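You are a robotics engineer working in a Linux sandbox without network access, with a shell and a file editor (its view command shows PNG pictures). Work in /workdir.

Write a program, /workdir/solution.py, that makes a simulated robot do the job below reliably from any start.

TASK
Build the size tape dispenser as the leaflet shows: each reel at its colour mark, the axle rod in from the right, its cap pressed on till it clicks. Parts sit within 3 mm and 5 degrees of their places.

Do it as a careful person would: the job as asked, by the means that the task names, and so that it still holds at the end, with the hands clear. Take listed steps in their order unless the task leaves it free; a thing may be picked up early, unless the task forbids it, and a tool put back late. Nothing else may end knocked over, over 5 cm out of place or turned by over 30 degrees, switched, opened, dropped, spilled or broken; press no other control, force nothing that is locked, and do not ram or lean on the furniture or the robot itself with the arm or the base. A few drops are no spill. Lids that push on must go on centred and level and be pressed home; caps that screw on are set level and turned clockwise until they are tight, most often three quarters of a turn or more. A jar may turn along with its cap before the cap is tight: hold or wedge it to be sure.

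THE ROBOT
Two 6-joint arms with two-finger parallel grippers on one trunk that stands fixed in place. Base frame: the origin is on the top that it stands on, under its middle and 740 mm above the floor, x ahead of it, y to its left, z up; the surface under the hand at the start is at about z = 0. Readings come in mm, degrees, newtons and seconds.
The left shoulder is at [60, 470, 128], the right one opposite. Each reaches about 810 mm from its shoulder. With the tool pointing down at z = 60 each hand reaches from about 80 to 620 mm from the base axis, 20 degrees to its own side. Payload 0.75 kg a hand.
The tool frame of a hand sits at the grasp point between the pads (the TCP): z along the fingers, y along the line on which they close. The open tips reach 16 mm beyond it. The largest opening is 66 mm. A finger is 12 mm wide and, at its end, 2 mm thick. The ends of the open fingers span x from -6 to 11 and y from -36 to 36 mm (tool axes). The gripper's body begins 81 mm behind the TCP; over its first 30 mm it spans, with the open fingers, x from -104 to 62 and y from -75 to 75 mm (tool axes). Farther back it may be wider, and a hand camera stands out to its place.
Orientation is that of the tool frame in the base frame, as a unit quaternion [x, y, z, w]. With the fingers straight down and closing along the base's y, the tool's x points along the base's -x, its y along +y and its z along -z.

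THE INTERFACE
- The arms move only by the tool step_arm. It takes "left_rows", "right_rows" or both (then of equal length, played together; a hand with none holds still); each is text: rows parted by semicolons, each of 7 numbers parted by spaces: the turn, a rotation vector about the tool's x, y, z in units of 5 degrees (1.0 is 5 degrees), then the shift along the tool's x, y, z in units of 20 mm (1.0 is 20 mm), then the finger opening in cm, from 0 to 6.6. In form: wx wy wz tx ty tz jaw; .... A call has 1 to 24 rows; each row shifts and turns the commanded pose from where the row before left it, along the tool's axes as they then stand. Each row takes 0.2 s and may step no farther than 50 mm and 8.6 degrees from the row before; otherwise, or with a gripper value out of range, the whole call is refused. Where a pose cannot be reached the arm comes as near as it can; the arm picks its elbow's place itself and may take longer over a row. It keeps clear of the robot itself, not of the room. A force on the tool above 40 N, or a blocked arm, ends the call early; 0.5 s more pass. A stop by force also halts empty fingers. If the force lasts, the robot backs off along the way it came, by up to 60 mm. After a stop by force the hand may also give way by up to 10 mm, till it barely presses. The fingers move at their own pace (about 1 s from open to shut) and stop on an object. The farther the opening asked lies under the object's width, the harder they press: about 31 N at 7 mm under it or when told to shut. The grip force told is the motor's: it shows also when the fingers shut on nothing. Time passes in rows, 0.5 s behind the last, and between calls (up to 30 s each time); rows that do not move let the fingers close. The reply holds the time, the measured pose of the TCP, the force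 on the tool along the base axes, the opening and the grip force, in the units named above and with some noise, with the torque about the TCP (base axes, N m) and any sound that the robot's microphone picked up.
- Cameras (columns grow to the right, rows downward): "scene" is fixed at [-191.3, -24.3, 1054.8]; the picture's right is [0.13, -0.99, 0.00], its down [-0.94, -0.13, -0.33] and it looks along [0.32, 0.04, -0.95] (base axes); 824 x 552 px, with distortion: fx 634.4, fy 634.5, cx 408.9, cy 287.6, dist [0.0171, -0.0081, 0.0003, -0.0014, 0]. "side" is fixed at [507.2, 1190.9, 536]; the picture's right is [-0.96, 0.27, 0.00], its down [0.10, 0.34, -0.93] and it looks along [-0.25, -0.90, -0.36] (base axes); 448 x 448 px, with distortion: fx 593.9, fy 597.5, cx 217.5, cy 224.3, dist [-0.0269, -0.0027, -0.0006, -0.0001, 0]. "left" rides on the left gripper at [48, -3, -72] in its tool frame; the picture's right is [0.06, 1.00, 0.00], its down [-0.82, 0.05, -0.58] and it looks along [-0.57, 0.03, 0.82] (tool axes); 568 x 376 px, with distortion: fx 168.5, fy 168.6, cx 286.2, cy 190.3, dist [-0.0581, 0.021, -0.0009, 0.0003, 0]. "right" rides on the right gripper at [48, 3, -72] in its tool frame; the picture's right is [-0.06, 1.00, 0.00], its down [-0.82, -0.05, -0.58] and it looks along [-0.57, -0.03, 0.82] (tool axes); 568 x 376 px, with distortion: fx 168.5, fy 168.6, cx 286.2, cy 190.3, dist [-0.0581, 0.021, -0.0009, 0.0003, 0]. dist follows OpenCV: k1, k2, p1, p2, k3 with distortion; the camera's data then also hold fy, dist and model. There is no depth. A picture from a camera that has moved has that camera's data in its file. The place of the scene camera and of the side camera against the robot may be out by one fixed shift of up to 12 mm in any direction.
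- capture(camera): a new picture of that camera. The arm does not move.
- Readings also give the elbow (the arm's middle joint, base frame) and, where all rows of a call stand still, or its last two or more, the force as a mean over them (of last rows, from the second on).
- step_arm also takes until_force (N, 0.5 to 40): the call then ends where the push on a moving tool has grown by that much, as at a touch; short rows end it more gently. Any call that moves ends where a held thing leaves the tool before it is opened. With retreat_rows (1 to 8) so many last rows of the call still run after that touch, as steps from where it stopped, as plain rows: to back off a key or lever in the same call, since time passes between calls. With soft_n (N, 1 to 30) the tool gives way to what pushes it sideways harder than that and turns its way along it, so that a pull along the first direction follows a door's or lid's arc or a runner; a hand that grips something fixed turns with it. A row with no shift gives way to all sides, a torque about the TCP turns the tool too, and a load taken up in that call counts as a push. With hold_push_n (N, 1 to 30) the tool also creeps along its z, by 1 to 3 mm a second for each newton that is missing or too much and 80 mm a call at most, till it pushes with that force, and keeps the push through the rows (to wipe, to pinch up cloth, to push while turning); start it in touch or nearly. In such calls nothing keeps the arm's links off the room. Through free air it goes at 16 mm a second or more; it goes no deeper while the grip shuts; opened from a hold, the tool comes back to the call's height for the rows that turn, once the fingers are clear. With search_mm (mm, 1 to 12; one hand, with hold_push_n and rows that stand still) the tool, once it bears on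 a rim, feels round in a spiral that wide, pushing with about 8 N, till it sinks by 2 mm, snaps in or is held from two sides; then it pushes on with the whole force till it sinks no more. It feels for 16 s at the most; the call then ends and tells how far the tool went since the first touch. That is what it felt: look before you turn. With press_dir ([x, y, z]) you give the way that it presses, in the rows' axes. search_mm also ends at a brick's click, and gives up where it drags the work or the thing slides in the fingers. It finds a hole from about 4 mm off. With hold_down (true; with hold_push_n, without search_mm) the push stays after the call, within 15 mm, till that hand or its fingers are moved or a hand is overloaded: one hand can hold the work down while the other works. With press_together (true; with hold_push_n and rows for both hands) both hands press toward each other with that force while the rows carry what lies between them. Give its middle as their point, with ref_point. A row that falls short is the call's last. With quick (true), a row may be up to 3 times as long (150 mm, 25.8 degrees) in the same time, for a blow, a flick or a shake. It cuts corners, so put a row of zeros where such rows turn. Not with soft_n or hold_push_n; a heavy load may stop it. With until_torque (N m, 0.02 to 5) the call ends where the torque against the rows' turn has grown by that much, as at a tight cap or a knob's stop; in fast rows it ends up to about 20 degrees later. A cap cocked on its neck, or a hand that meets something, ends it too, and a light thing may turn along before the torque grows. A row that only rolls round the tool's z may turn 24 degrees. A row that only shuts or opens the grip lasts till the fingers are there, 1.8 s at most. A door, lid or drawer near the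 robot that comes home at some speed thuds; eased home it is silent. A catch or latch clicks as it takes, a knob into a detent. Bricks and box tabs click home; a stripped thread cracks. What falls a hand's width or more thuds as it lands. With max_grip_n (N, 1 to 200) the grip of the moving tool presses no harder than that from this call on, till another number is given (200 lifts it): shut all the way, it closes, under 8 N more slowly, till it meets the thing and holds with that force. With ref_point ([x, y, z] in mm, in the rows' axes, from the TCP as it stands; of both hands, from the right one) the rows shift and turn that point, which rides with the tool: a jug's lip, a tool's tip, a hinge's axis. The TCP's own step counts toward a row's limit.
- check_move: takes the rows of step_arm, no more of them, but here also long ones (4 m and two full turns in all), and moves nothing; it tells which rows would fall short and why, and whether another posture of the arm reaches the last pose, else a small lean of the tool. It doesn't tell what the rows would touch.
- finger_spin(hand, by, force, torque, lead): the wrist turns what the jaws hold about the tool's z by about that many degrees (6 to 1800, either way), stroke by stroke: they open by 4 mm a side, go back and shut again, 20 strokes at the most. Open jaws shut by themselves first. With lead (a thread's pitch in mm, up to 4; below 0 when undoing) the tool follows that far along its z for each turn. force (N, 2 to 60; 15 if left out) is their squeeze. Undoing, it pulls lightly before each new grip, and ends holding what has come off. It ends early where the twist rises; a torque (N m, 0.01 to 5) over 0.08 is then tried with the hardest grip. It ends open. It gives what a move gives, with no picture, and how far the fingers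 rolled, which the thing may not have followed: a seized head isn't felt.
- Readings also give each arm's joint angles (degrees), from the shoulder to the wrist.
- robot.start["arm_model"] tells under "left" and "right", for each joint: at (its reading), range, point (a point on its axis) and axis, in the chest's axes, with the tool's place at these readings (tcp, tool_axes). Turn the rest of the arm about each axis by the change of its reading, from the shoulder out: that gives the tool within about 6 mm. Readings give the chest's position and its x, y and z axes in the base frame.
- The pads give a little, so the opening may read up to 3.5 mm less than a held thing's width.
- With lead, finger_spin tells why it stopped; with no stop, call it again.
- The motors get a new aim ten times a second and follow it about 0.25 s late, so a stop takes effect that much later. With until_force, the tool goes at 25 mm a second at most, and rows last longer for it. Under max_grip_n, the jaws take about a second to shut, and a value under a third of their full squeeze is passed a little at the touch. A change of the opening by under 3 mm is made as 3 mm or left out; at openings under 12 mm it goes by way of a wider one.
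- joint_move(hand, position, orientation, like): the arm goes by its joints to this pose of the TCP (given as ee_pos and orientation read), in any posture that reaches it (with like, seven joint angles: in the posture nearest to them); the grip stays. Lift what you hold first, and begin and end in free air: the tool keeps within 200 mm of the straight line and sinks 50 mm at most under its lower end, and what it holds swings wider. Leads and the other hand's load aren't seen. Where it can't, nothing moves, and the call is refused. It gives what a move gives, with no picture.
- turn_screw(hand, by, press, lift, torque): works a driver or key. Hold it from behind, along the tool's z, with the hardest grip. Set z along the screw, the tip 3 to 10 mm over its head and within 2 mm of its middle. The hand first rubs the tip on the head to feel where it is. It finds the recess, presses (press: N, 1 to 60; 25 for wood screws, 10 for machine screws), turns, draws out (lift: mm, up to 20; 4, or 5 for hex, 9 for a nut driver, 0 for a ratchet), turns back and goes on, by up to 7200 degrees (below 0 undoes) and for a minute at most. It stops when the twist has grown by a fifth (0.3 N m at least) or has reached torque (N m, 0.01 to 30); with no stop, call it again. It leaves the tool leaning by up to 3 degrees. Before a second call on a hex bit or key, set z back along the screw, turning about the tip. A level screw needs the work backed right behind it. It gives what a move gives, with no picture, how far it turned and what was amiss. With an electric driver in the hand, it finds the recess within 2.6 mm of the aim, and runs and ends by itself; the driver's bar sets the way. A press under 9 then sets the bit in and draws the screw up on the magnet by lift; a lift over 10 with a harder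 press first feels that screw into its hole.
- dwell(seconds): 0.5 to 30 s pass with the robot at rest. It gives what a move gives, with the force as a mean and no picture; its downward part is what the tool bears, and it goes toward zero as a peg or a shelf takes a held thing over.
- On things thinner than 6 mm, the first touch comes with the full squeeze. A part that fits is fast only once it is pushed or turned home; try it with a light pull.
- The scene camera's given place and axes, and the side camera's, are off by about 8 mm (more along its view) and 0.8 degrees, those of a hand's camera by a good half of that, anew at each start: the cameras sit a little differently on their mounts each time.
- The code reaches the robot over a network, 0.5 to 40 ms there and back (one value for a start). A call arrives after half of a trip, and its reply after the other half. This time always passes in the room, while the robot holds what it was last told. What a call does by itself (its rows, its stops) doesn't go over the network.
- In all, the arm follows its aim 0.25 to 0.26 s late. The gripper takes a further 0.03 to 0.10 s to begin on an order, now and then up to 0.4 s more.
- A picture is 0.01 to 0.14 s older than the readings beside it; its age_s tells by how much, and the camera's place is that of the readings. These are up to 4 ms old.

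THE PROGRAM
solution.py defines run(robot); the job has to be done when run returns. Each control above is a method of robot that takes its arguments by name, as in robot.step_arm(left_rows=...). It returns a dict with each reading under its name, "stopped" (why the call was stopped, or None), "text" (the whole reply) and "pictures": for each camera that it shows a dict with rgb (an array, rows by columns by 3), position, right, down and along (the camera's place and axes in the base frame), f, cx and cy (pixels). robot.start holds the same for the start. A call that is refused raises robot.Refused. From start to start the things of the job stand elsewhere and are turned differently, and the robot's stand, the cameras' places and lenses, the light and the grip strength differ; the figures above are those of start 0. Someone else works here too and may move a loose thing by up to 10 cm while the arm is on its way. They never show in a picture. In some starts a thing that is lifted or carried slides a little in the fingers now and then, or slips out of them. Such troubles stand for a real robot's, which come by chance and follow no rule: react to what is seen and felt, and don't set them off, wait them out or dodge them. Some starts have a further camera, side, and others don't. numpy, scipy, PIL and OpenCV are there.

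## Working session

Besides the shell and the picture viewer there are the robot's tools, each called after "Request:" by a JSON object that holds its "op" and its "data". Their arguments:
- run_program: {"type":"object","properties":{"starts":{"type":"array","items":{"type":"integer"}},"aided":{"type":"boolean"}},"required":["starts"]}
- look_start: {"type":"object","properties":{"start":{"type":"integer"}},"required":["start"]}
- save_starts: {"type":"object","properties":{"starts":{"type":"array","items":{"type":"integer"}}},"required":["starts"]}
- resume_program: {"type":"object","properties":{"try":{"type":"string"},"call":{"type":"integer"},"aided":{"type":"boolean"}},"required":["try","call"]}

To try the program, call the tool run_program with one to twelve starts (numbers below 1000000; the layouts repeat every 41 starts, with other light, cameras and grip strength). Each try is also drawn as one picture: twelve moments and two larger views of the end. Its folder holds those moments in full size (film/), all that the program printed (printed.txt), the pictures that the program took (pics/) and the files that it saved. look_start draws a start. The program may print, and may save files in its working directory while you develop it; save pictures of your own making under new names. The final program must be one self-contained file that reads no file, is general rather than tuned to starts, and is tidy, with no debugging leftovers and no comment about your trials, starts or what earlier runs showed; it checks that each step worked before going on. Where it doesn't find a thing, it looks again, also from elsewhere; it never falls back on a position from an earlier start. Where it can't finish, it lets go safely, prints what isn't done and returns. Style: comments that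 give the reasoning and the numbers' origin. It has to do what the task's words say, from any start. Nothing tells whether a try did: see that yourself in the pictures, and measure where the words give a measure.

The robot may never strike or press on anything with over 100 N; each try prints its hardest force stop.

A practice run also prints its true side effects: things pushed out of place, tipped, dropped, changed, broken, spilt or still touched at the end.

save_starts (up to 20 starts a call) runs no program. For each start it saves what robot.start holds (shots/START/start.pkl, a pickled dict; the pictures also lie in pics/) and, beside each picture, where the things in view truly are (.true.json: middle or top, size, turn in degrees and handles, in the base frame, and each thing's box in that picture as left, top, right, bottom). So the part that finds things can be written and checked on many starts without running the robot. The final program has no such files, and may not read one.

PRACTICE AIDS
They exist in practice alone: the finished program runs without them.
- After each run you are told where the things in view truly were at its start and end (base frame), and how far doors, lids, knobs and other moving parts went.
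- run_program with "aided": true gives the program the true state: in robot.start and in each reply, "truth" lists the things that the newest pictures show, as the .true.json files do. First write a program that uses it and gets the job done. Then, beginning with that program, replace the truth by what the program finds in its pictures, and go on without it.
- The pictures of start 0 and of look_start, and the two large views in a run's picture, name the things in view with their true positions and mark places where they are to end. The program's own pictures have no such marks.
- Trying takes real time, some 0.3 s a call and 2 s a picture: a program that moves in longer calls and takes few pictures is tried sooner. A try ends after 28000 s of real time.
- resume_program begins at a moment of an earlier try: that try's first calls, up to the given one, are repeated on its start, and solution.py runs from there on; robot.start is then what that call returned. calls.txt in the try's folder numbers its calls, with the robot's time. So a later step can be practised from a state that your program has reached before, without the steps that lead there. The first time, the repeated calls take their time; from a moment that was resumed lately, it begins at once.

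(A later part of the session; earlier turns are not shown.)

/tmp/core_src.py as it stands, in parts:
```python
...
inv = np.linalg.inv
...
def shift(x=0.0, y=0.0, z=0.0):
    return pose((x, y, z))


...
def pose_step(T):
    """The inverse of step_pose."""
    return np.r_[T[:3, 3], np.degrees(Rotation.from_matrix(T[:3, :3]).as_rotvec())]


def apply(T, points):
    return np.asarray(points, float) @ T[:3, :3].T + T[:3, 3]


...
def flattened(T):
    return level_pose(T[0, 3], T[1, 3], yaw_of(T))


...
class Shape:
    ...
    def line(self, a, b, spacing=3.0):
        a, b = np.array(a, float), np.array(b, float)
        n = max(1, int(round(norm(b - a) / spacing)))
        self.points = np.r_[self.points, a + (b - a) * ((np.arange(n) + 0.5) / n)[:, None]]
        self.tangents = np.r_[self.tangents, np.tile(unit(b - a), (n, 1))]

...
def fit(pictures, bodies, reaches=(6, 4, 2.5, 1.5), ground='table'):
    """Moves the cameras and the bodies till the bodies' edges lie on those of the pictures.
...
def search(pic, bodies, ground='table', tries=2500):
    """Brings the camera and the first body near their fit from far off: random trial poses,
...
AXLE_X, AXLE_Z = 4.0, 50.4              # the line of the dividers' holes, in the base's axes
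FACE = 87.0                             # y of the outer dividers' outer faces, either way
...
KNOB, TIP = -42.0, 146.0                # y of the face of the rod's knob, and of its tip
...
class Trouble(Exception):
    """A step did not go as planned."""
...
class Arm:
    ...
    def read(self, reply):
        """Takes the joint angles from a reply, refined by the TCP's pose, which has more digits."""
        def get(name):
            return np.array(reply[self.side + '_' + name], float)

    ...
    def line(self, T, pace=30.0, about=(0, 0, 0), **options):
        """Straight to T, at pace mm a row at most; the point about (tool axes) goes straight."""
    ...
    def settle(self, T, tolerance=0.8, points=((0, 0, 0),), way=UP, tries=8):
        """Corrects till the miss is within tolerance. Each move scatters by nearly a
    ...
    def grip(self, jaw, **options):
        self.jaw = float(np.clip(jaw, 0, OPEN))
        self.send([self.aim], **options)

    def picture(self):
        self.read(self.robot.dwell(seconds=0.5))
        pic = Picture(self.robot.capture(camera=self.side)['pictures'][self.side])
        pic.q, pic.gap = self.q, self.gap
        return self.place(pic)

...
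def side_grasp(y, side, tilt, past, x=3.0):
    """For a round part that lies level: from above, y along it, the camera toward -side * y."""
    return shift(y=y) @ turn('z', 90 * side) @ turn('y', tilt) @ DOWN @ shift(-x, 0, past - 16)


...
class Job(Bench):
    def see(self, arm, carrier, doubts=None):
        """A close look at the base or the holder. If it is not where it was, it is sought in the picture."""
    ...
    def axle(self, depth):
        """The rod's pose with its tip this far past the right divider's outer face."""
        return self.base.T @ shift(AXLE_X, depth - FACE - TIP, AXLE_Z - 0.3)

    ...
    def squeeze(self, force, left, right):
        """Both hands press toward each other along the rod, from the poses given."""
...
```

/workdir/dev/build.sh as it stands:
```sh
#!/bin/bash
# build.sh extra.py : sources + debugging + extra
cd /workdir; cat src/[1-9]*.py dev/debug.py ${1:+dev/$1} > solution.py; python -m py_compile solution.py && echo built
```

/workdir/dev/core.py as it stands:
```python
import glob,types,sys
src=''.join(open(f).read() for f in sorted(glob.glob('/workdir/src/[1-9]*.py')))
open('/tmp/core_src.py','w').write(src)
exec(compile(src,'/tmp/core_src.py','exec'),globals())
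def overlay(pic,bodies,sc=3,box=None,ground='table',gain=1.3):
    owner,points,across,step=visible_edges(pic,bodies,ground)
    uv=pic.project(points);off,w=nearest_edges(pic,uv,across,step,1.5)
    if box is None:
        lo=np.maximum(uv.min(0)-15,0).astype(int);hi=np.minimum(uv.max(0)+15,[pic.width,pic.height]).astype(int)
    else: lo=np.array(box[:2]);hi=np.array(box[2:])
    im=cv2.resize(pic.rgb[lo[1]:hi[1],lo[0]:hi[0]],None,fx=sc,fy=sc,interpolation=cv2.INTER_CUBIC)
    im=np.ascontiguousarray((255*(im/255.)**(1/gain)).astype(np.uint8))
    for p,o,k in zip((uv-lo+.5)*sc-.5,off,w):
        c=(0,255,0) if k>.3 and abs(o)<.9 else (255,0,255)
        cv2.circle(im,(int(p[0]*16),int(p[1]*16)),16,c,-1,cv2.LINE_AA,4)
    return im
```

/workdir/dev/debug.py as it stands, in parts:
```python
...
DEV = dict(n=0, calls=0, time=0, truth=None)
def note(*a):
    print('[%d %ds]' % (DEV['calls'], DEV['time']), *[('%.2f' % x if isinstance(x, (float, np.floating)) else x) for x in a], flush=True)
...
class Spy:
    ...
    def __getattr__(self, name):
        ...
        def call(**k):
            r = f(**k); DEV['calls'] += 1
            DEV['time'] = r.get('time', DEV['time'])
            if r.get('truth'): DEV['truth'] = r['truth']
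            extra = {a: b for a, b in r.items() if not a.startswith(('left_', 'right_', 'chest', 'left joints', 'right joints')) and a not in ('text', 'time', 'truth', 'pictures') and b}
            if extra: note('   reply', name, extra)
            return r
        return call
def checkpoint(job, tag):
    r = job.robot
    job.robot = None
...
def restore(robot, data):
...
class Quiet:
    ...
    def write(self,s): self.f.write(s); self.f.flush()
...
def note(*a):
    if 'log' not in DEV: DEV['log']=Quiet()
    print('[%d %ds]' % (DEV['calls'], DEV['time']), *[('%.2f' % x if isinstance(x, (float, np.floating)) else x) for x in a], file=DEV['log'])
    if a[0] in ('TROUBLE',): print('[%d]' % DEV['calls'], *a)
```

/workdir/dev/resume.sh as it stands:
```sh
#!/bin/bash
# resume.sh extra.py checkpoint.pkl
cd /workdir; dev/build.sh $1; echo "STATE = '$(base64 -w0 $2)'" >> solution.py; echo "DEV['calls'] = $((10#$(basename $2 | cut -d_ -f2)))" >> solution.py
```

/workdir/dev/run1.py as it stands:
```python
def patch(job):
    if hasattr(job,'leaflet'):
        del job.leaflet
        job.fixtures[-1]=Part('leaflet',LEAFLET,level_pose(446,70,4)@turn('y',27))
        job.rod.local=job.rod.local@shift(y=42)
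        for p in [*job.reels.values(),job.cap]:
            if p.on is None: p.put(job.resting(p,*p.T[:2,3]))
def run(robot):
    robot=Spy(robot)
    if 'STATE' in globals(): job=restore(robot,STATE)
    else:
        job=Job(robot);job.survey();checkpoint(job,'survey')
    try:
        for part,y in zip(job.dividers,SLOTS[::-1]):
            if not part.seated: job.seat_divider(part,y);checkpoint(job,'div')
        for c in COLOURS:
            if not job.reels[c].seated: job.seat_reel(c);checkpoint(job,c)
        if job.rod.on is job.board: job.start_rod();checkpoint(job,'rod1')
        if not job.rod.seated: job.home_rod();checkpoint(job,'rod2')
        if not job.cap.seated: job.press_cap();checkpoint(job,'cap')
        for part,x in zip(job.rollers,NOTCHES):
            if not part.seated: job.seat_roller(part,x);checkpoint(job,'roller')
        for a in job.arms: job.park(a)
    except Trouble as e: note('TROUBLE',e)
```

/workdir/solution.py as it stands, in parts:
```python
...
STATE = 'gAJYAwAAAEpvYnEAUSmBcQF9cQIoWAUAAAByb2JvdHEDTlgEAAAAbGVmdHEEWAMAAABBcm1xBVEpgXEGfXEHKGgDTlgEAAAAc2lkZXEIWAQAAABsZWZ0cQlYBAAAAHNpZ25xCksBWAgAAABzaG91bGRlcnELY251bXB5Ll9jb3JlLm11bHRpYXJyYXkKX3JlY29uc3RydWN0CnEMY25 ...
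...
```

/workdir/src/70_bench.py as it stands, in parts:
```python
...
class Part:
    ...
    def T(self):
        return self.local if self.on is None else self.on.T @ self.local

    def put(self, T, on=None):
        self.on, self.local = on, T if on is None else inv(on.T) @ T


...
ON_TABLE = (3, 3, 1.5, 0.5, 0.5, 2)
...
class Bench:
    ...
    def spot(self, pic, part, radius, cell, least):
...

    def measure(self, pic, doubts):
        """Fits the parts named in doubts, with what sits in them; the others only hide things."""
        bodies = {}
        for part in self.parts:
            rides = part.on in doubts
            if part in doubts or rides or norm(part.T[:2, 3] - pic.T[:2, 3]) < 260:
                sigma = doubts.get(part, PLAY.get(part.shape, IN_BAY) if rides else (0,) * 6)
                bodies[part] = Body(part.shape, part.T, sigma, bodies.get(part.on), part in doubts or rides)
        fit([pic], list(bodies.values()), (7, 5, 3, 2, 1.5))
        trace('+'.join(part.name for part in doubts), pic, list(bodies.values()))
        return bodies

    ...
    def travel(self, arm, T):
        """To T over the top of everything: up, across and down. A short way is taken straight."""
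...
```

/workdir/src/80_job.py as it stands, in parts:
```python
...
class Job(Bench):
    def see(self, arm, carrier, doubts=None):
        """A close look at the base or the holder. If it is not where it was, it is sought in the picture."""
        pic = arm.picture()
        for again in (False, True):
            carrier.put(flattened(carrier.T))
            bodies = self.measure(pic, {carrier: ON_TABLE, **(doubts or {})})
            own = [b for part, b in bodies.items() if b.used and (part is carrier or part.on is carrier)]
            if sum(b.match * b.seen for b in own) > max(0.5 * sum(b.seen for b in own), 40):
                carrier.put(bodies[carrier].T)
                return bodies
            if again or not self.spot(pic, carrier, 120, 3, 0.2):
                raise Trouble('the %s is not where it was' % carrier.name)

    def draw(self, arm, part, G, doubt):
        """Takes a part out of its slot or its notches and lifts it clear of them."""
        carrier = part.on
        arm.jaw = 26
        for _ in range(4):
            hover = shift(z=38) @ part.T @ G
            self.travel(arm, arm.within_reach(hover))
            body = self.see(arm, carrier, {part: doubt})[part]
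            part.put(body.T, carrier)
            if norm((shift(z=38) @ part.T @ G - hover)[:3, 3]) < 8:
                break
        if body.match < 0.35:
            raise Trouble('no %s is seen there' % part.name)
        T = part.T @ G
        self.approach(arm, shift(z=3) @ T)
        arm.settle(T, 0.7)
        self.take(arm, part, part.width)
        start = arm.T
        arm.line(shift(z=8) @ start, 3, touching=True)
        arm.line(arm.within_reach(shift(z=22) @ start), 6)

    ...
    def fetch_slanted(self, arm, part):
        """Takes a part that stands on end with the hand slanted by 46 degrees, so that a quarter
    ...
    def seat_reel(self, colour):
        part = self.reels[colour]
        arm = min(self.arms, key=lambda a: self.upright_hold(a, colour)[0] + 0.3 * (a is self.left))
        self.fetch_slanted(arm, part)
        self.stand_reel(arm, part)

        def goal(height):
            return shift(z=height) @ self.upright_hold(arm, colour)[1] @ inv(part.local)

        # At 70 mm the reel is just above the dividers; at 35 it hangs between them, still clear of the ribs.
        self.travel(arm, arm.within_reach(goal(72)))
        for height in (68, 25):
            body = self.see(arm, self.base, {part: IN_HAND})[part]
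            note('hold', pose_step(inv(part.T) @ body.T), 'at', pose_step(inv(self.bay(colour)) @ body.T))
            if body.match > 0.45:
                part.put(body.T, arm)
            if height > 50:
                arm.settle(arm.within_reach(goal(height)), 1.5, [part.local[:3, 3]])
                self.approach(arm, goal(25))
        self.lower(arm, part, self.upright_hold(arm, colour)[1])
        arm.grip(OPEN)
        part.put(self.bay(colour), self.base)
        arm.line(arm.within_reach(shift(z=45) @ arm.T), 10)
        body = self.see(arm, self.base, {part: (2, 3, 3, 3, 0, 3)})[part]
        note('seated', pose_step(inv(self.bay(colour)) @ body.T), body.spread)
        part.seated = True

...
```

Request:
{"op": "resume_program", "data": {"try": "021_start8", "call": 500, "aided": true}}

```text
start 8: the program ran to its end; ended at 825 s after 106 calls; force stops 0; side effects: tr roller0 is still touched; picture: runs/022_start8/film.png
truly, at the start (base frame, mm): tape dispenser base middle [287.0, 50.0, 14.0], turned -90.0 degrees; plywood divider middle [277.0, 414.0, 43.0], turned -90.0 degrees; plywood divider middle [277.0, 372.0, 43.0], turned -90.0 degrees; plywood divider middle [277.0, 330.0, 43.0], turned -90.0 degrees; plywood divider middle [277.0, 288.0, 43.0], turned -90.0 degrees; plywood divider middle [277.0, 246.0, 43.0], turned -90.0 degrees; size tape reel middle [309.0, -230.0, 20.0], turned -90.0 degrees; size tape reel middle [217.0, -123.0, 20.0], turned 15.0 degrees; size tape reel middle [339.0, -113.0, 20.0], turned -89.0 degrees; size tape reel middle [225.0, -230.0, 20.0], turned 30.0 degrees; axle rod middle [297.0, -365.0, 26.0], turned -90.0 degrees; guide roller middle [297.0, -289.0, 26.0], turned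 -90.0 degrees; guide roller middle [297.0, -327.0, 26.0], turned -90.0 degrees; end cap middle [463.0, -168.0, 10.0], turned 150.0 degrees; tape dispenser leaflet middle [542.0, 80.0, 133.0], turned -86.0 degrees; reel board middle [297.0, -250.0, 13.0], turned -90.0 degrees
truly, at the end (base frame, mm): tape dispenser base middle [288.0, 57.0, 14.0], turned -88.0 degrees; plywood divider middle [289.0, 141.0, 48.0], turned -88.0 degrees; plywood divider middle [290.0, 99.0, 48.0], turned -88.0 degrees; plywood divider middle [292.0, 57.0, 48.0], turned -88.0 degrees; plywood divider middle [294.0, 15.0, 48.0], turned -88.0 degrees; plywood divider middle [296.0, -27.0, 48.0], turned -88.0 degrees; size tape reel middle [291.0, 120.0, 50.0], turned 1.0 degrees; size tape reel middle [291.0, 76.0, 50.0], turned 2.0 degrees; size tape reel middle [293.0, 40.0, 50.0], turned -178.0 degrees; size tape reel middle [294.0, -3.0, 49.0], turned -178.0 degrees; axle rod middle [292.0, 52.0, 49.0], turned 2.0 degrees; guide roller middle [327.0, 50.0, 101.0], turned -179.0 degrees; guide roller middle [297.0, -327.0, 26.0], turned -90.0 degrees; end cap middle [288.0, 156.0, 49.0], turned -178.0 degrees; tape dispenser leaflet middle [542.0, 80.0, 133.0], turned -86.0 degrees; teal t-shirt middle [330.0, 634.0, 32.0], its own corners (two of the hem, then the upper outer ends) [[251.0, 630.0, 1.0], [323.0, 638.0, 1.0], [379.0, 536.0, 1.0], [275.0, 711.0, 1.0]], the middle of its top edge [414.0, 612.0, 5.0], 20% lying open
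[606] TROUBLE the base is not where it was
```

```bash
cd /workdir && cat runs/022_start8/log.txt | cut -c1-260; ls runs/022_start8
```

```text
[508 674s] spot cap [(0.37, array([ 462. , -172.5]), 0)]
[508 674s]   #1 cap+board BOA309/89 CAP52/100 ROL79/53 ROL101/64
[508 674s] sight cap [ 461.86 -173.69    6.37] [0.03 0.05 1.  ] [0.37 1.68 0.33 1.55 0.   2.28]
[515 681s] took cap 20.60
[518 684s]   #2 cap CAP48/89
[518 684s] hold [-0.19 -0.27 -0.74  2.54  0.    0.07] [0.24 1.14 0.29 0.95 0.   0.87]
[525 699s]   #3 cap CAP46/80
[525 699s] hold [-0.    0.1  -0.09  0.41  0.01  0.02] [0.27 1.28 0.35 1.21 0.   0.94]
[528 702s] lowered [-0.51 -2.64  0.19  0.08 -0.02 -0.14] [0.1 7.7 6.6]
[538 721s] spot cap [(0.52, array([160.08,  49.89]), 0)]
[538 721s]   #4 cap+board BOA61/86 CAP92/100 ROL17/94 ROL11/100
[538 721s] sight cap [162.82  46.92   7.12] [-0.03  0.03  1.  ] [0.62 0.78 0.49 1.01 0.   1.02]
[543 727s] took cap 21.00
[546 730s]   #5 cap CAP56/98
[546 730s] hold [-0.03  2.13 -1.59  3.21 -0.    0.02] [0.3  0.38 1.   0.97 0.   0.86]
[552 740s]   #6 base+cap BAS73/75 DIV4/100 DIV58/93 DIV193/94 red76/85 ROD30/40 CAP52/100
[552 740s] cap [ 1.72 24.8   0.86 -0.63  0.47  0.23] hold [  0.01   0.11  14.5  -99.8   99.82 -42.94] knob [ 240.64   -2.09 -372.89]
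[559 752s]   #7 base+cap BAS78/71 DIV3/100 DIV48/91 DIV192/91 red74/94 ROD30/36 CAP58/100
[559 752s] cap [ 0.62 25.17 -0.25 -0.54  0.68  0.21] hold [ -0.01   0.15  14.51 -99.81  99.82 -42.94] knob [ 0.97 -0.46 -0.67]
[565 760s]   #8 base+cap BAS48/60 DIV10/100 DIV82/95 DIV193/92 red87/91 ROD19/15 CAP53/94
[565 760s] cap [ 2.31 12.68 -0.57  0.3   0.37  0.6 ] hold [ -0.05   0.14  14.49 -99.78  99.79 -42.99] knob [-0.22 -1.7   1.31]
[568 765s]   #9 base+cap BAS68/57 DIV4/100 DIV55/92 DIV191/90 red74/91 ROD31/41 CAP54/98
[568 765s] cap [ 1.29 22.63  0.07 -0.41  0.2   0.02] hold [ -0.05   0.13  14.61 -99.87  99.83 -42.93] knob [ 0.92 -0.53  1.6 ]
[576 774s]   #10 base+cap BAS45/68 DIV12/100 DIV106/97 DIV194/94 red91/91 ROD12/25 CAP58/77
[576 774s] cap [ 0.77 10.45  0.1   1.7  -0.45  0.16] hold [ -0.17   0.08  14.17 -98.93  98.9  -43.96] knob [ 3.19 -2.1   1.35]
[577 779s] squeeze 8 [-3.6 16.3  5.2] [  1.  -13.1  -0.3]
[579 780s]   #11 base+cap BAS45/77 DIV8/100 DIV120/96 DIV190/88 red79/88 ROD5/20 CAP49/83
[579 780s] cap [ 2.17  7.01 -2.35 -1.38 -0.36  0.04] hold [ -0.01   0.1   14.39 -99.75  99.79 -43.07] knob [ 5.03 -3.37 -0.73]
[580 784s] squeeze 14 [ 0.5 13.6 -8.4] [ -0.2 -12.2   0. ]
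[582 785s]   #12 base+cap BAS40/42 DIV13/61 DIV156/96 DIV171/92 red124/90 yel7/57 CAP34/32
[582 785s] cap [-0.68 -1.37 -3.17  0.19  0.33 -0.53] hold [ -0.01   0.1   14.39 -99.75  99.79 -43.07] knob [-0.38  0.04 -0.07]
[588 794s]   #13 base+cap BAS109/66 DIV29/79 DIV157/91 DIV181/87 red90/84 yel38/100 CAP77/45
[588 794s] seated [-0.11  6.29 -0.38 -0.54 -0.04 -0.46]
[588 794s] checkpoint cap
[590 802s] roller 1.02 180 [   0.     12.65    8.46 -110.4  -110.4   -29.58]
[595 811s]   #14 board+roller BOA259/74 ROL232/68 ROL161/49
[599 815s] took roller 7.30
[606 825s]   #15 base+roller BAS161/20 DIV41/12 DIV12/8 DIV27/3 DIV95/16 DIV151/34 red132/16 yel68/2 gre7/14 blu20/15 ROD7/0 CAP23/0 ROL136/38
[606 825s] spot base [(0.11, array([251.46,  63.68]), -1)]
[606 825s] TROUBLE the base is not where it was
calls.txt
cp_0588_cap.pkl
film
film.png
log.txt
pics
printed.txt
solution.py
tr
```

```bash
cd /workdir/dev && python tv.py 022_start8 10 11 12 13 -f
```

```text
(no output)
```

View /workdir/v/a.png

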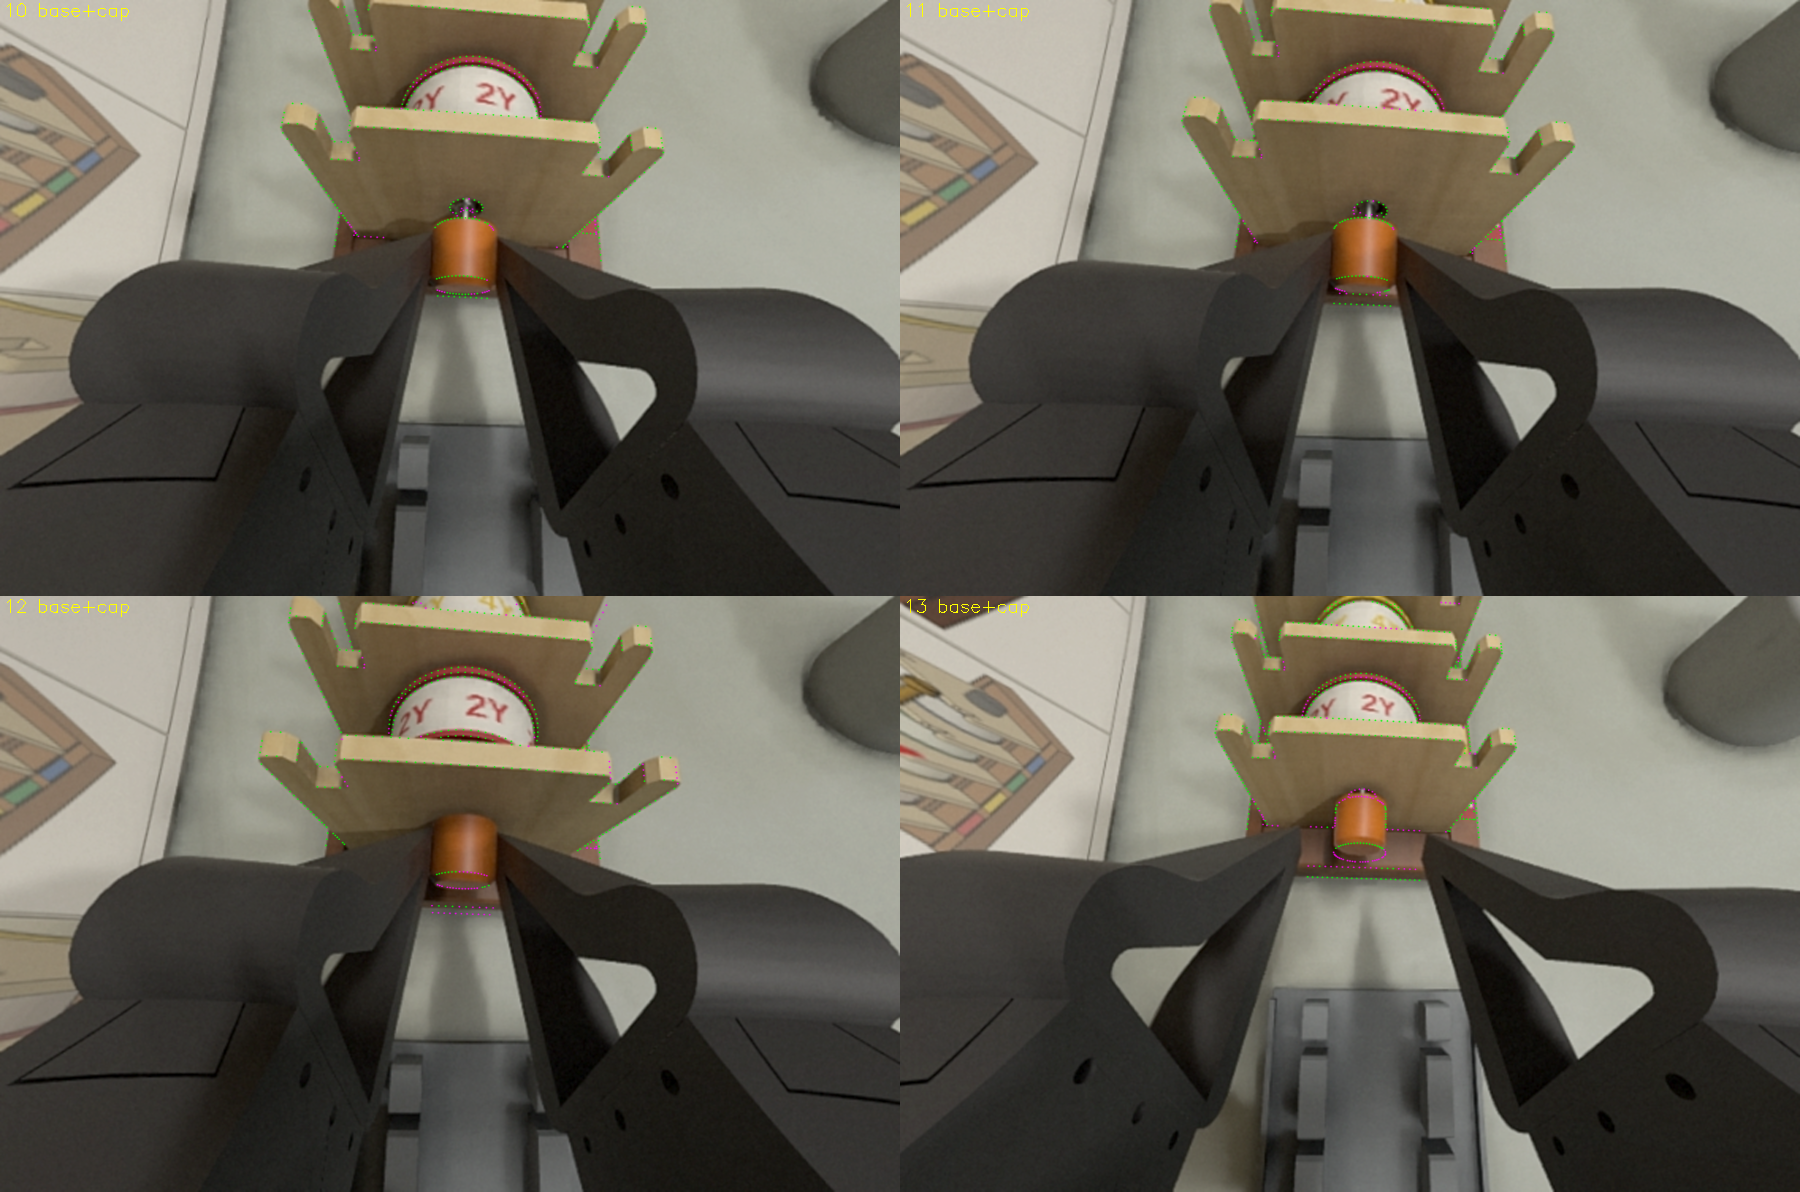

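```bash
cd /workdir && python - <<'E'
s=open('dev/debug.py').read()
s=s.replace("""            if extra: note('   reply', name, extra)
""","""            if extra: note('   reply', name, extra)
            odd = [l for l in r.get('text', '').split('\\n') if l.strip() and not l.startswith(('left_', 'right_', 'chest', 'time', 'truth'))]
            if odd and name != 'capture': note('   text', name, ' | '.join(odd)[:400])
""")
open('dev/debug.py','w').write(s)
s=open('src/70_bench.py').read()
s=s.replace('''    def measure(self, pic, doubts):
        """Fits the parts named in doubts, with what sits in them; the others only hide things."""''','''    def measure(self, pic, doubts, far=False):
        """Fits the parts named in doubts, with what sits in them; the others only hide things.
        With far, the first of them may lie too far off for the fit and is searched for first."""''')
s=s.replace('''        fit([pic], list(bodies.values()), (7, 5, 3, 2, 1.5))
''','''        if far:
            main = bodies[next(iter(doubts))]
            search(pic, [main] + [body for body in bodies.values() if body is not main])
        fit([pic], list(bodies.values()), (7, 5, 3, 2, 1.5))
''')
open('src/70_bench.py','w').write(s)
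s=open('src/80_job.py').read()
a=s.index("        for again in (False, True):");b=s.index("    def draw(")
s=s[:a]+'''        for attempt in range(3):
            carrier.put(flattened(carrier.T))
            doubt = np.multiply(ON_TABLE, 2.5 if attempt else 1)
            bodies = self.measure(pic, {carrier: doubt, **(doubts or {})}, attempt > 0)
            own = [b for part, b in bodies.items() if b.used and (part is carrier or part.on is carrier)]
            if sum(b.match * b.seen for b in own) > max(0.5 * sum(b.seen for b in own), 40):
                carrier.put(bodies[carrier].T)
                return bodies
            if attempt == 1 and not self.spot(pic, carrier, 120, 3, 0.2):
                break
        raise Trouble('the %s is not where it was' % carrier.name)

'''+s[b:]
s=s.replace("""        self.fetch_slanted(arm, part)

        def seat(gap""","""        if part.on is not arm:
            self.fetch_slanted(arm, part)
            checkpoint(self, 'capheld')

        def seat(gap""")
open('src/80_job.py','w').write(s)
E
dev/resume.sh run1.py runs/021_start8/cp_0500_rod2.pkl
```

```text
built
```

Request:
{"op": "resume_program", "data": {"try": "021_start8", "call": 500, "aided": true}}

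```text
start 8: the program ran to its end; ended at 913 s after 167 calls; force stops 0; side effects: none; picture: runs/023_start8/film.png
truly, at the start (base frame, mm): tape dispenser base middle [287.0, 50.0, 14.0], turned -90.0 degrees; plywood divider middle [277.0, 414.0, 43.0], turned -90.0 degrees; plywood divider middle [277.0, 372.0, 43.0], turned -90.0 degrees; plywood divider middle [277.0, 330.0, 43.0], turned -90.0 degrees; plywood divider middle [277.0, 288.0, 43.0], turned -90.0 degrees; plywood divider middle [277.0, 246.0, 43.0], turned -90.0 degrees; size tape reel middle [309.0, -230.0, 20.0], turned -90.0 degrees; size tape reel middle [217.0, -123.0, 20.0], turned 15.0 degrees; size tape reel middle [339.0, -113.0, 20.0], turned -89.0 degrees; size tape reel middle [225.0, -230.0, 20.0], turned 30.0 degrees; axle rod middle [297.0, -365.0, 26.0], turned -90.0 degrees; guide roller middle [297.0, -289.0, 26.0], turned -90.0 degrees; guide roller middle [297.0, -327.0, 26.0], turned -90.0 degrees; end cap middle [463.0, -168.0, 10.0], turned 150.0 degrees; tape dispenser leaflet middle [542.0, 80.0, 133.0], turned -86.0 degrees; reel board middle [297.0, -250.0, 13.0], turned -90.0 degrees
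truly, at the end (base frame, mm): tape dispenser base middle [289.0, 76.0, 14.0], turned -92.0 degrees; plywood divider middle [295.0, 160.0, 48.0], turned -92.0 degrees; plywood divider middle [293.0, 118.0, 48.0], turned -92.0 degrees; plywood divider middle [292.0, 76.0, 48.0], turned -92.0 degrees; plywood divider middle [291.0, 34.0, 48.0], turned -92.0 degrees; plywood divider middle [290.0, -8.0, 48.0], turned -91.0 degrees; size tape reel middle [293.0, 144.0, 50.0], turned -2.0 degrees; size tape reel middle [294.0, 101.0, 49.0], turned -1.0 degrees; size tape reel middle [292.0, 60.0, 49.0], turned 179.0 degrees; size tape reel middle [292.0, 17.0, 49.0], turned 178.0 degrees; axle rod middle [292.0, 70.0, 49.0], turned -2.0 degrees; guide roller middle [329.0, 77.0, 77.0], turned 178.0 degrees; guide roller middle [255.0, 76.0, 77.0], turned 179.0 degrees; end cap middle [303.0, 211.0, 10.0], turned -78.0 degrees; hemmed pair of shorts middle [281.0, -526.0, 32.0], its own corners (two of the hem, then the upper outer ends) [[267.0, -507.0, 1.0], [269.0, -589.0, 1.0], [333.0, -585.0, 3.0], [334.0, -465.0, 2.0]], the middle of its top edge [344.0, -523.0, 2.0], 16% lying open; teal t-shirt middle [330.0, 634.0, 32.0], its own corners (two of the hem, then the upper outer ends) [[251.0, 630.0, 1.0], [323.0, 638.0, 1.0], [379.0, 536.0, 1.0], [275.0, 711.0, 1.0]], the middle of its top edge [414.0, 612.0, 5.0], 20% lying open
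```

```bash
cd /workdir && cut -c1-330 runs/023_start8/log.txt | awk '/text/{n++; if(n>2 && $0 !~ /click|sound|hear|thud/) next} {print}' | tail -n +14
```

```text
[543 725s] sight cap [163.29  46.06   6.85] [-0.04  0.03  1.  ] [0.63 0.77 0.47 1.03 0.   1.01]
[548 731s] took cap 21.00
[551 733s]   #5 cap CAP55/96
[551 733s] hold [-0.    2.39 -0.98  2.47  0.   -0.04] [0.28 0.37 0.94 1.09 0.   0.91]
[551 733s] checkpoint capheld
[557 744s]   #6 base+cap BAS83/73 DIV3/100 DIV45/93 DIV194/93 red76/88 ROD31/51 CAP54/96
[557 744s] cap [ 0.8  25.67  1.53  0.21  0.25  0.45] hold [   1.13    0.08   13.1  -100.1   100.01  -42.7 ] knob [ 239.91    0.18 -371.25]
[564 756s]   #7 base+cap BAS83/69 DIV1/100 DIV45/93 DIV192/92 red76/93 ROD32/31 CAP54/94
[564 756s] cap [ 0.17 26.29  0.32  0.12  0.46  0.42] hold [   1.09    0.14   13.18 -100.2   100.04  -42.65] knob [-0.76 -1.25 -1.36]
[571 764s]   #8 base+cap BAS50/62 DIV9/100 DIV64/85 DIV193/90 red83/89 ROD18/22 CAP43/83
[571 764s] cap [ 3.09 12.55 -0.59 -0.22 -0.63  0.5 ] hold [   1.1     0.17   13.22 -100.24  100.04  -42.59] knob [-1.12 -0.9   0.58]
[574 770s]   #9 base+cap BAS64/75 DIV3/100 DIV46/91 DIV194/93 red80/92 ROD24/29 CAP54/94
[574 770s] cap [ 0.82 19.97 -0.81  0.39  0.59  0.19] hold [   1.03    0.2    13.28 -100.12   99.83  -42.8 ] knob [1.37 0.34 0.87]
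[580 778s]   #10 base+cap BAS51/68 DIV8/100 DIV65/93 DIV196/92 red85/94 ROD11/27 CAP51/88
[580 778s] cap [ 0.31 11.71 -1.19  0.56  0.17  0.64] hold [  1.04   0.17  13.09 -99.83  99.58 -43.02] knob [ 0.99 -0.96  1.43]
[583 784s]   #11 base+cap BAS73/52 DIV2/100 DIV45/93 DIV191/91 red72/93 ROD31/41 CAP50/100
[583 784s] cap [ 0.68 22.95 -1.32 -0.31  0.46  0.62] hold [   1.18    0.23   13.04 -100.02   99.81  -42.76] knob [ 1.72 -0.94  0.75]
[589 792s]   #12 base+cap BAS49/75 DIV13/100 DIV106/96 DIV190/88 red89/89 ROD11/27 CAP54/74
[589 792s] cap [ 0.1  10.06  1.64 -0.1   0.14  0.03] hold [   1.06    0.21   13.23 -100.14   99.86  -42.69] knob [3.63 0.37 2.36]
[590 796s] squeeze 8 [-4.8 19.2  0.8] [ -1.6 -14.2  -4. ]
[592 797s]   #13 base+cap BAS44/75 DIV5/100 DIV87/95 DIV192/90 red83/91 ROD5/20 CAP53/84
[592 797s] cap [ 2.48  8.67 -1.25  0.4   0.03  0.52] hold [  0.93   0.17  13.21 -99.76  99.46 -43.11] knob [ 3.54 -1.84  0.22]
[593 802s] squeeze 14 [-2.1 16.1  1.1] [  0.2 -14.8   0.3]
[595 803s]   #14 base+cap BAS35/2 DIV14/100 DIV155/91 DIV169/59 red93/83 yel17/76 CAP35/37
[595 803s] cap [-0.77 -2.92 -1.96 -0.83 -0.66 -0.15] hold [  0.93   0.17  13.21 -99.76  99.46 -43.11] knob [ 1.43 -1.08 -0.03]
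[601 812s]   #15 base+cap BAS113/79 DIV1/100 DIV49/91 DIV158/91 DIV168/92 red94/82 yel62/100 CAP78/60
[601 812s] seated [-0.25  2.88 -0.03 -1.03  0.02  0.21]
[601 812s] checkpoint cap
[603 821s] roller 1.02 180 [   0.     12.65    8.46 -110.4  -110.4   -29.58]
[608 830s]   #16 board+roller BOA257/73 ROL222/65 ROL161/47
[613 835s] took roller 7.30
[620 844s]   #17 base+roller BAS114/82 DIV23/52 DIV17/52 DIV117/91 DIV148/86 red132/91 yel36/100 gre15/66 blu23/78 ROD4/25 CAP20/0 ROL130/66
[620 844s] hold [ 0.01  1.26  0.02  1.89 -0.    0.48]
[624 849s]   #18 base+roller BAS149/84 DIV31/29 DIV20/45 DIV20/75 DIV120/90 DIV152/78 red138/95 yel55/98 gre9/11 blu23/82 ROD4/25 CAP21/0 ROL137/55
[624 849s] hold [-0.04 -0.16 -0.02  0.18  0.   -0.12]
[632 858s] miss 1.52 [-0.06 -0.54  6.14 -0.09 -0.26  0.2 ] [-0.46 -1.28  3.27 -0.13 -0.04  0.16]
[637 862s]   #19 base+roller BAS153/68 DIV70/60 DIV42/64 DIV19/89 DIV110/90 DIV143/86 red145/87 yel64/96 gre31/6 blu47/85 ROD6/50 CAP22/0 ROL120/33
[637 862s] seated [-0.14 -1.51 -1.24 -0.42 -0.   -0.01] [0.35 1.68 0.71 1.29 0.   0.22]
[637 862s] checkpoint roller
[637 862s] roller 0.89 180 [   0.     12.65    8.46 -110.4  -110.4   -29.58]
[641 872s]   #20 board+roller BOA276/74 ROL232/66
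[645 876s] took roller 7.30
[652 886s]   #21 base+roller BAS115/49 DIV41/14 DIV18/16 DIV8/12 DIV115/12 DIV131/9 red128/13 yel61/49 blu12/0 ROD4/25 CAP19/26 ROL99/60 ROL130/35
[652 886s]   #22 base+roller BAS179/77 DIV32/87 DIV1/0 DIV70/94 DIV121/90 DIV124/87 red100/2 yel182/80 gre18/27 ROD13/0 ROL117/85 ROL142/38
[652 886s] hold [-0.12  0.61 -0.69  3.16 -0.    0.02]
[655 892s]   #23 base+roller BAS128/78 DIV36/100 DIV26/80 DIV17/76 DIV109/92 DIV134/82 red129/5 yel69/92 blu5/100 CAP16/6 ROL112/82 ROL123/22
[655 892s] hold [-0.02  0.74  0.14  1.05 -0.    0.01]
[661 900s] miss 0.87 [ 0.74 -0.33 12.1   0.43 -0.02 -0.22] [ 0.08 -1.17  3.49 -0.27  0.09 -0.13]
[666 904s]   #24 base+roller BAS154/79 DIV56/98 DIV41/85 DIV22/77 DIV96/89 DIV123/86 red179/78 yel58/77 gre34/17 blu28/14 ROD6/33 CAP22/31 ROL99/61 ROL122/49
[666 904s] seated [ 0.02 -1.16 -1.56 -0.14 -0.   -0.06] [0.31 1.62 0.68 1.31 0.   0.19]
[666 904s] checkpoint roller
```

```bash
cd /workdir && grep -c text runs/023_start8/log.txt; grep -rn "click\|sound" runs/0*/printed.txt | head -3; cat > dev/exp9.py <<'E'
def run(robot):
    robot=Spy(robot); job=restore(robot,STATE); self=job
    arm, part, full = self.left, self.cap, TIP - KNOB
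    def seat(gap, off=(0, 0)):
        return self.base.T @ shift(AXLE_X + off[0], FACE + 10 + gap, AXLE_Z - 0.3 + off[1])
    def goal(gap, off=(0, 0)):
        return seat(gap, off) @ inv(part.local)
    def tr():
        t={}
        for e in DEV['truth']: t.setdefault(e['name'],[]).append(e['centre'])
        return {k[-6:]:v for k,v in t.items() if k[-3:] in ('ase','rod','cap','der') }
    def gap():
        body = self.see(arm, self.base, {part: (0.4, 1.5, 1, 3, 0, 1)})[part]
        if body.match > 0.45:
            part.put(body.T, arm)
        note('cap', pose_step(inv(seat(0)) @ part.T), 'hold', pose_step(part.local)[:3], 'knob', pose_step(inv(self.axle(full)) @ self.right.T @ inv(G)), tr())
        return apply(inv(seat(0)), part.T[:3, 3])[1]
    G = shift(0, KNOB - 3.5, -3) @ side_grasp(0, 1, -30, 0, -3)
    self.travel(arm, goal(26))
    self.right.jaw = 40
    self.travel(self.right, shift(z=20) @ self.axle(full - 8) @ G)
    self.see(self.right, self.base)
    self.right.line(self.axle(full-4) @ G, 8)
    self.right.settle(self.axle(full) @ G, 1.0)
    self.right.grip(0)
    note('knob', self.right.gap)
    hold=self.right.T
    for off in ((0, 0), (0, 0), (0, 1.5), (0, -1.5), (1.5, 0), (-1.5, 0), (0, 3), (0, -3)):
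        gap()
        arm.settle(goal(17.5, off), 0.7, [part.local[:3, 3]], self.base.T[:3, 1])
        arm.line(goal(8, off), 3, touching=True)
        if gap() < 11.5:
            break
        arm.line(goal(22))
    left=arm.T
    for force in (4, 8, 12, 16, 20, 24, 28):
        reply = self.squeeze(force, left, hold)
        note('squeeze', force, self.left.force, self.right.force, pose_step(inv(left)@arm.T),pose_step(inv(hold)@self.right.T))
        note([k for k in reply], repr(reply['text']) if force==4 else [l for l in reply['text'].split('\n') if not l.startswith(('left_','right_'))])
        gap()
        self.right.picture()
    self.squeeze(0, arm.T, self.right.T)
    gap()
    arm.grip(44); self.right.grip(40)
    arm.line(arm.T @ shift(z=-30), 10)
    self.see(arm, self.base); note(tr())
E
dev/resume.sh exp9.py runs/023_start8/cp_0551_capheld.pkl
```

```text
121
built
```

Request:
{"op": "resume_program", "data": {"try": "023_start8", "call": 551, "aided": true}}

```text
start 8: the program ran to its end; ended at 866 s after 88 calls; force stops 0; side effects: none; picture: runs/024_start8/film.png
truly, at the start (base frame, mm): tape dispenser base middle [287.0, 50.0, 14.0], turned -90.0 degrees; plywood divider middle [277.0, 414.0, 43.0], turned -90.0 degrees; plywood divider middle [277.0, 372.0, 43.0], turned -90.0 degrees; plywood divider middle [277.0, 330.0, 43.0], turned -90.0 degrees; plywood divider middle [277.0, 288.0, 43.0], turned -90.0 degrees; plywood divider middle [277.0, 246.0, 43.0], turned -90.0 degrees; size tape reel middle [309.0, -230.0, 20.0], turned -90.0 degrees; size tape reel middle [217.0, -123.0, 20.0], turned 15.0 degrees; size tape reel middle [339.0, -113.0, 20.0], turned -89.0 degrees; size tape reel middle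 [225.0, -230.0, 20.0], turned 30.0 degrees; axle rod middle [297.0, -365.0, 26.0], turned -90.0 degrees; guide roller middle [297.0, -289.0, 26.0], turned -90.0 degrees; guide roller middle [297.0, -327.0, 26.0], turned -90.0 degrees; end cap middle [463.0, -168.0, 10.0], turned 150.0 degrees; tape dispenser leaflet middle [542.0, 80.0, 133.0], turned -86.0 degrees; reel board middle [297.0, -250.0, 13.0], turned -90.0 degrees
truly, at the end (base frame, mm): tape dispenser base middle [287.0, 56.0, 14.0], turned -90.0 degrees; plywood divider middle [290.0, 139.0, 48.0], turned -90.0 degrees; plywood divider middle [290.0, 98.0, 48.0], turned -90.0 degrees; plywood divider middle [290.0, 56.0, 48.0], turned -90.0 degrees; plywood divider middle [290.0, 14.0, 48.0], turned -90.0 degrees; plywood divider middle [290.0, -27.0, 48.0], turned -90.0 degrees; size tape reel middle [290.0, 117.0, 50.0], turned 1.0 degrees; size tape reel middle [290.0, 76.0, 49.0], turned 1.0 degrees; size tape reel middle [292.0, 39.0, 49.0], turned -180.0 degrees; size tape reel middle [291.0, -6.0, 50.0], turned -180.0 degrees; axle rod middle [290.0, 50.0, 49.0], turned 0.0 degrees; guide roller middle [297.0, -289.0, 26.0], turned -90.0 degrees; guide roller middle [297.0, -327.0, 26.0], turned -90.0 degrees; end cap middle [290.0, 154.0, 48.0], turned -172.0 degrees; divider holder middle [277.0, 334.0, 10.0], turned -89.0 degrees; reel board middle [297.0, -250.0, 13.0], turned -90.0 degrees
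```

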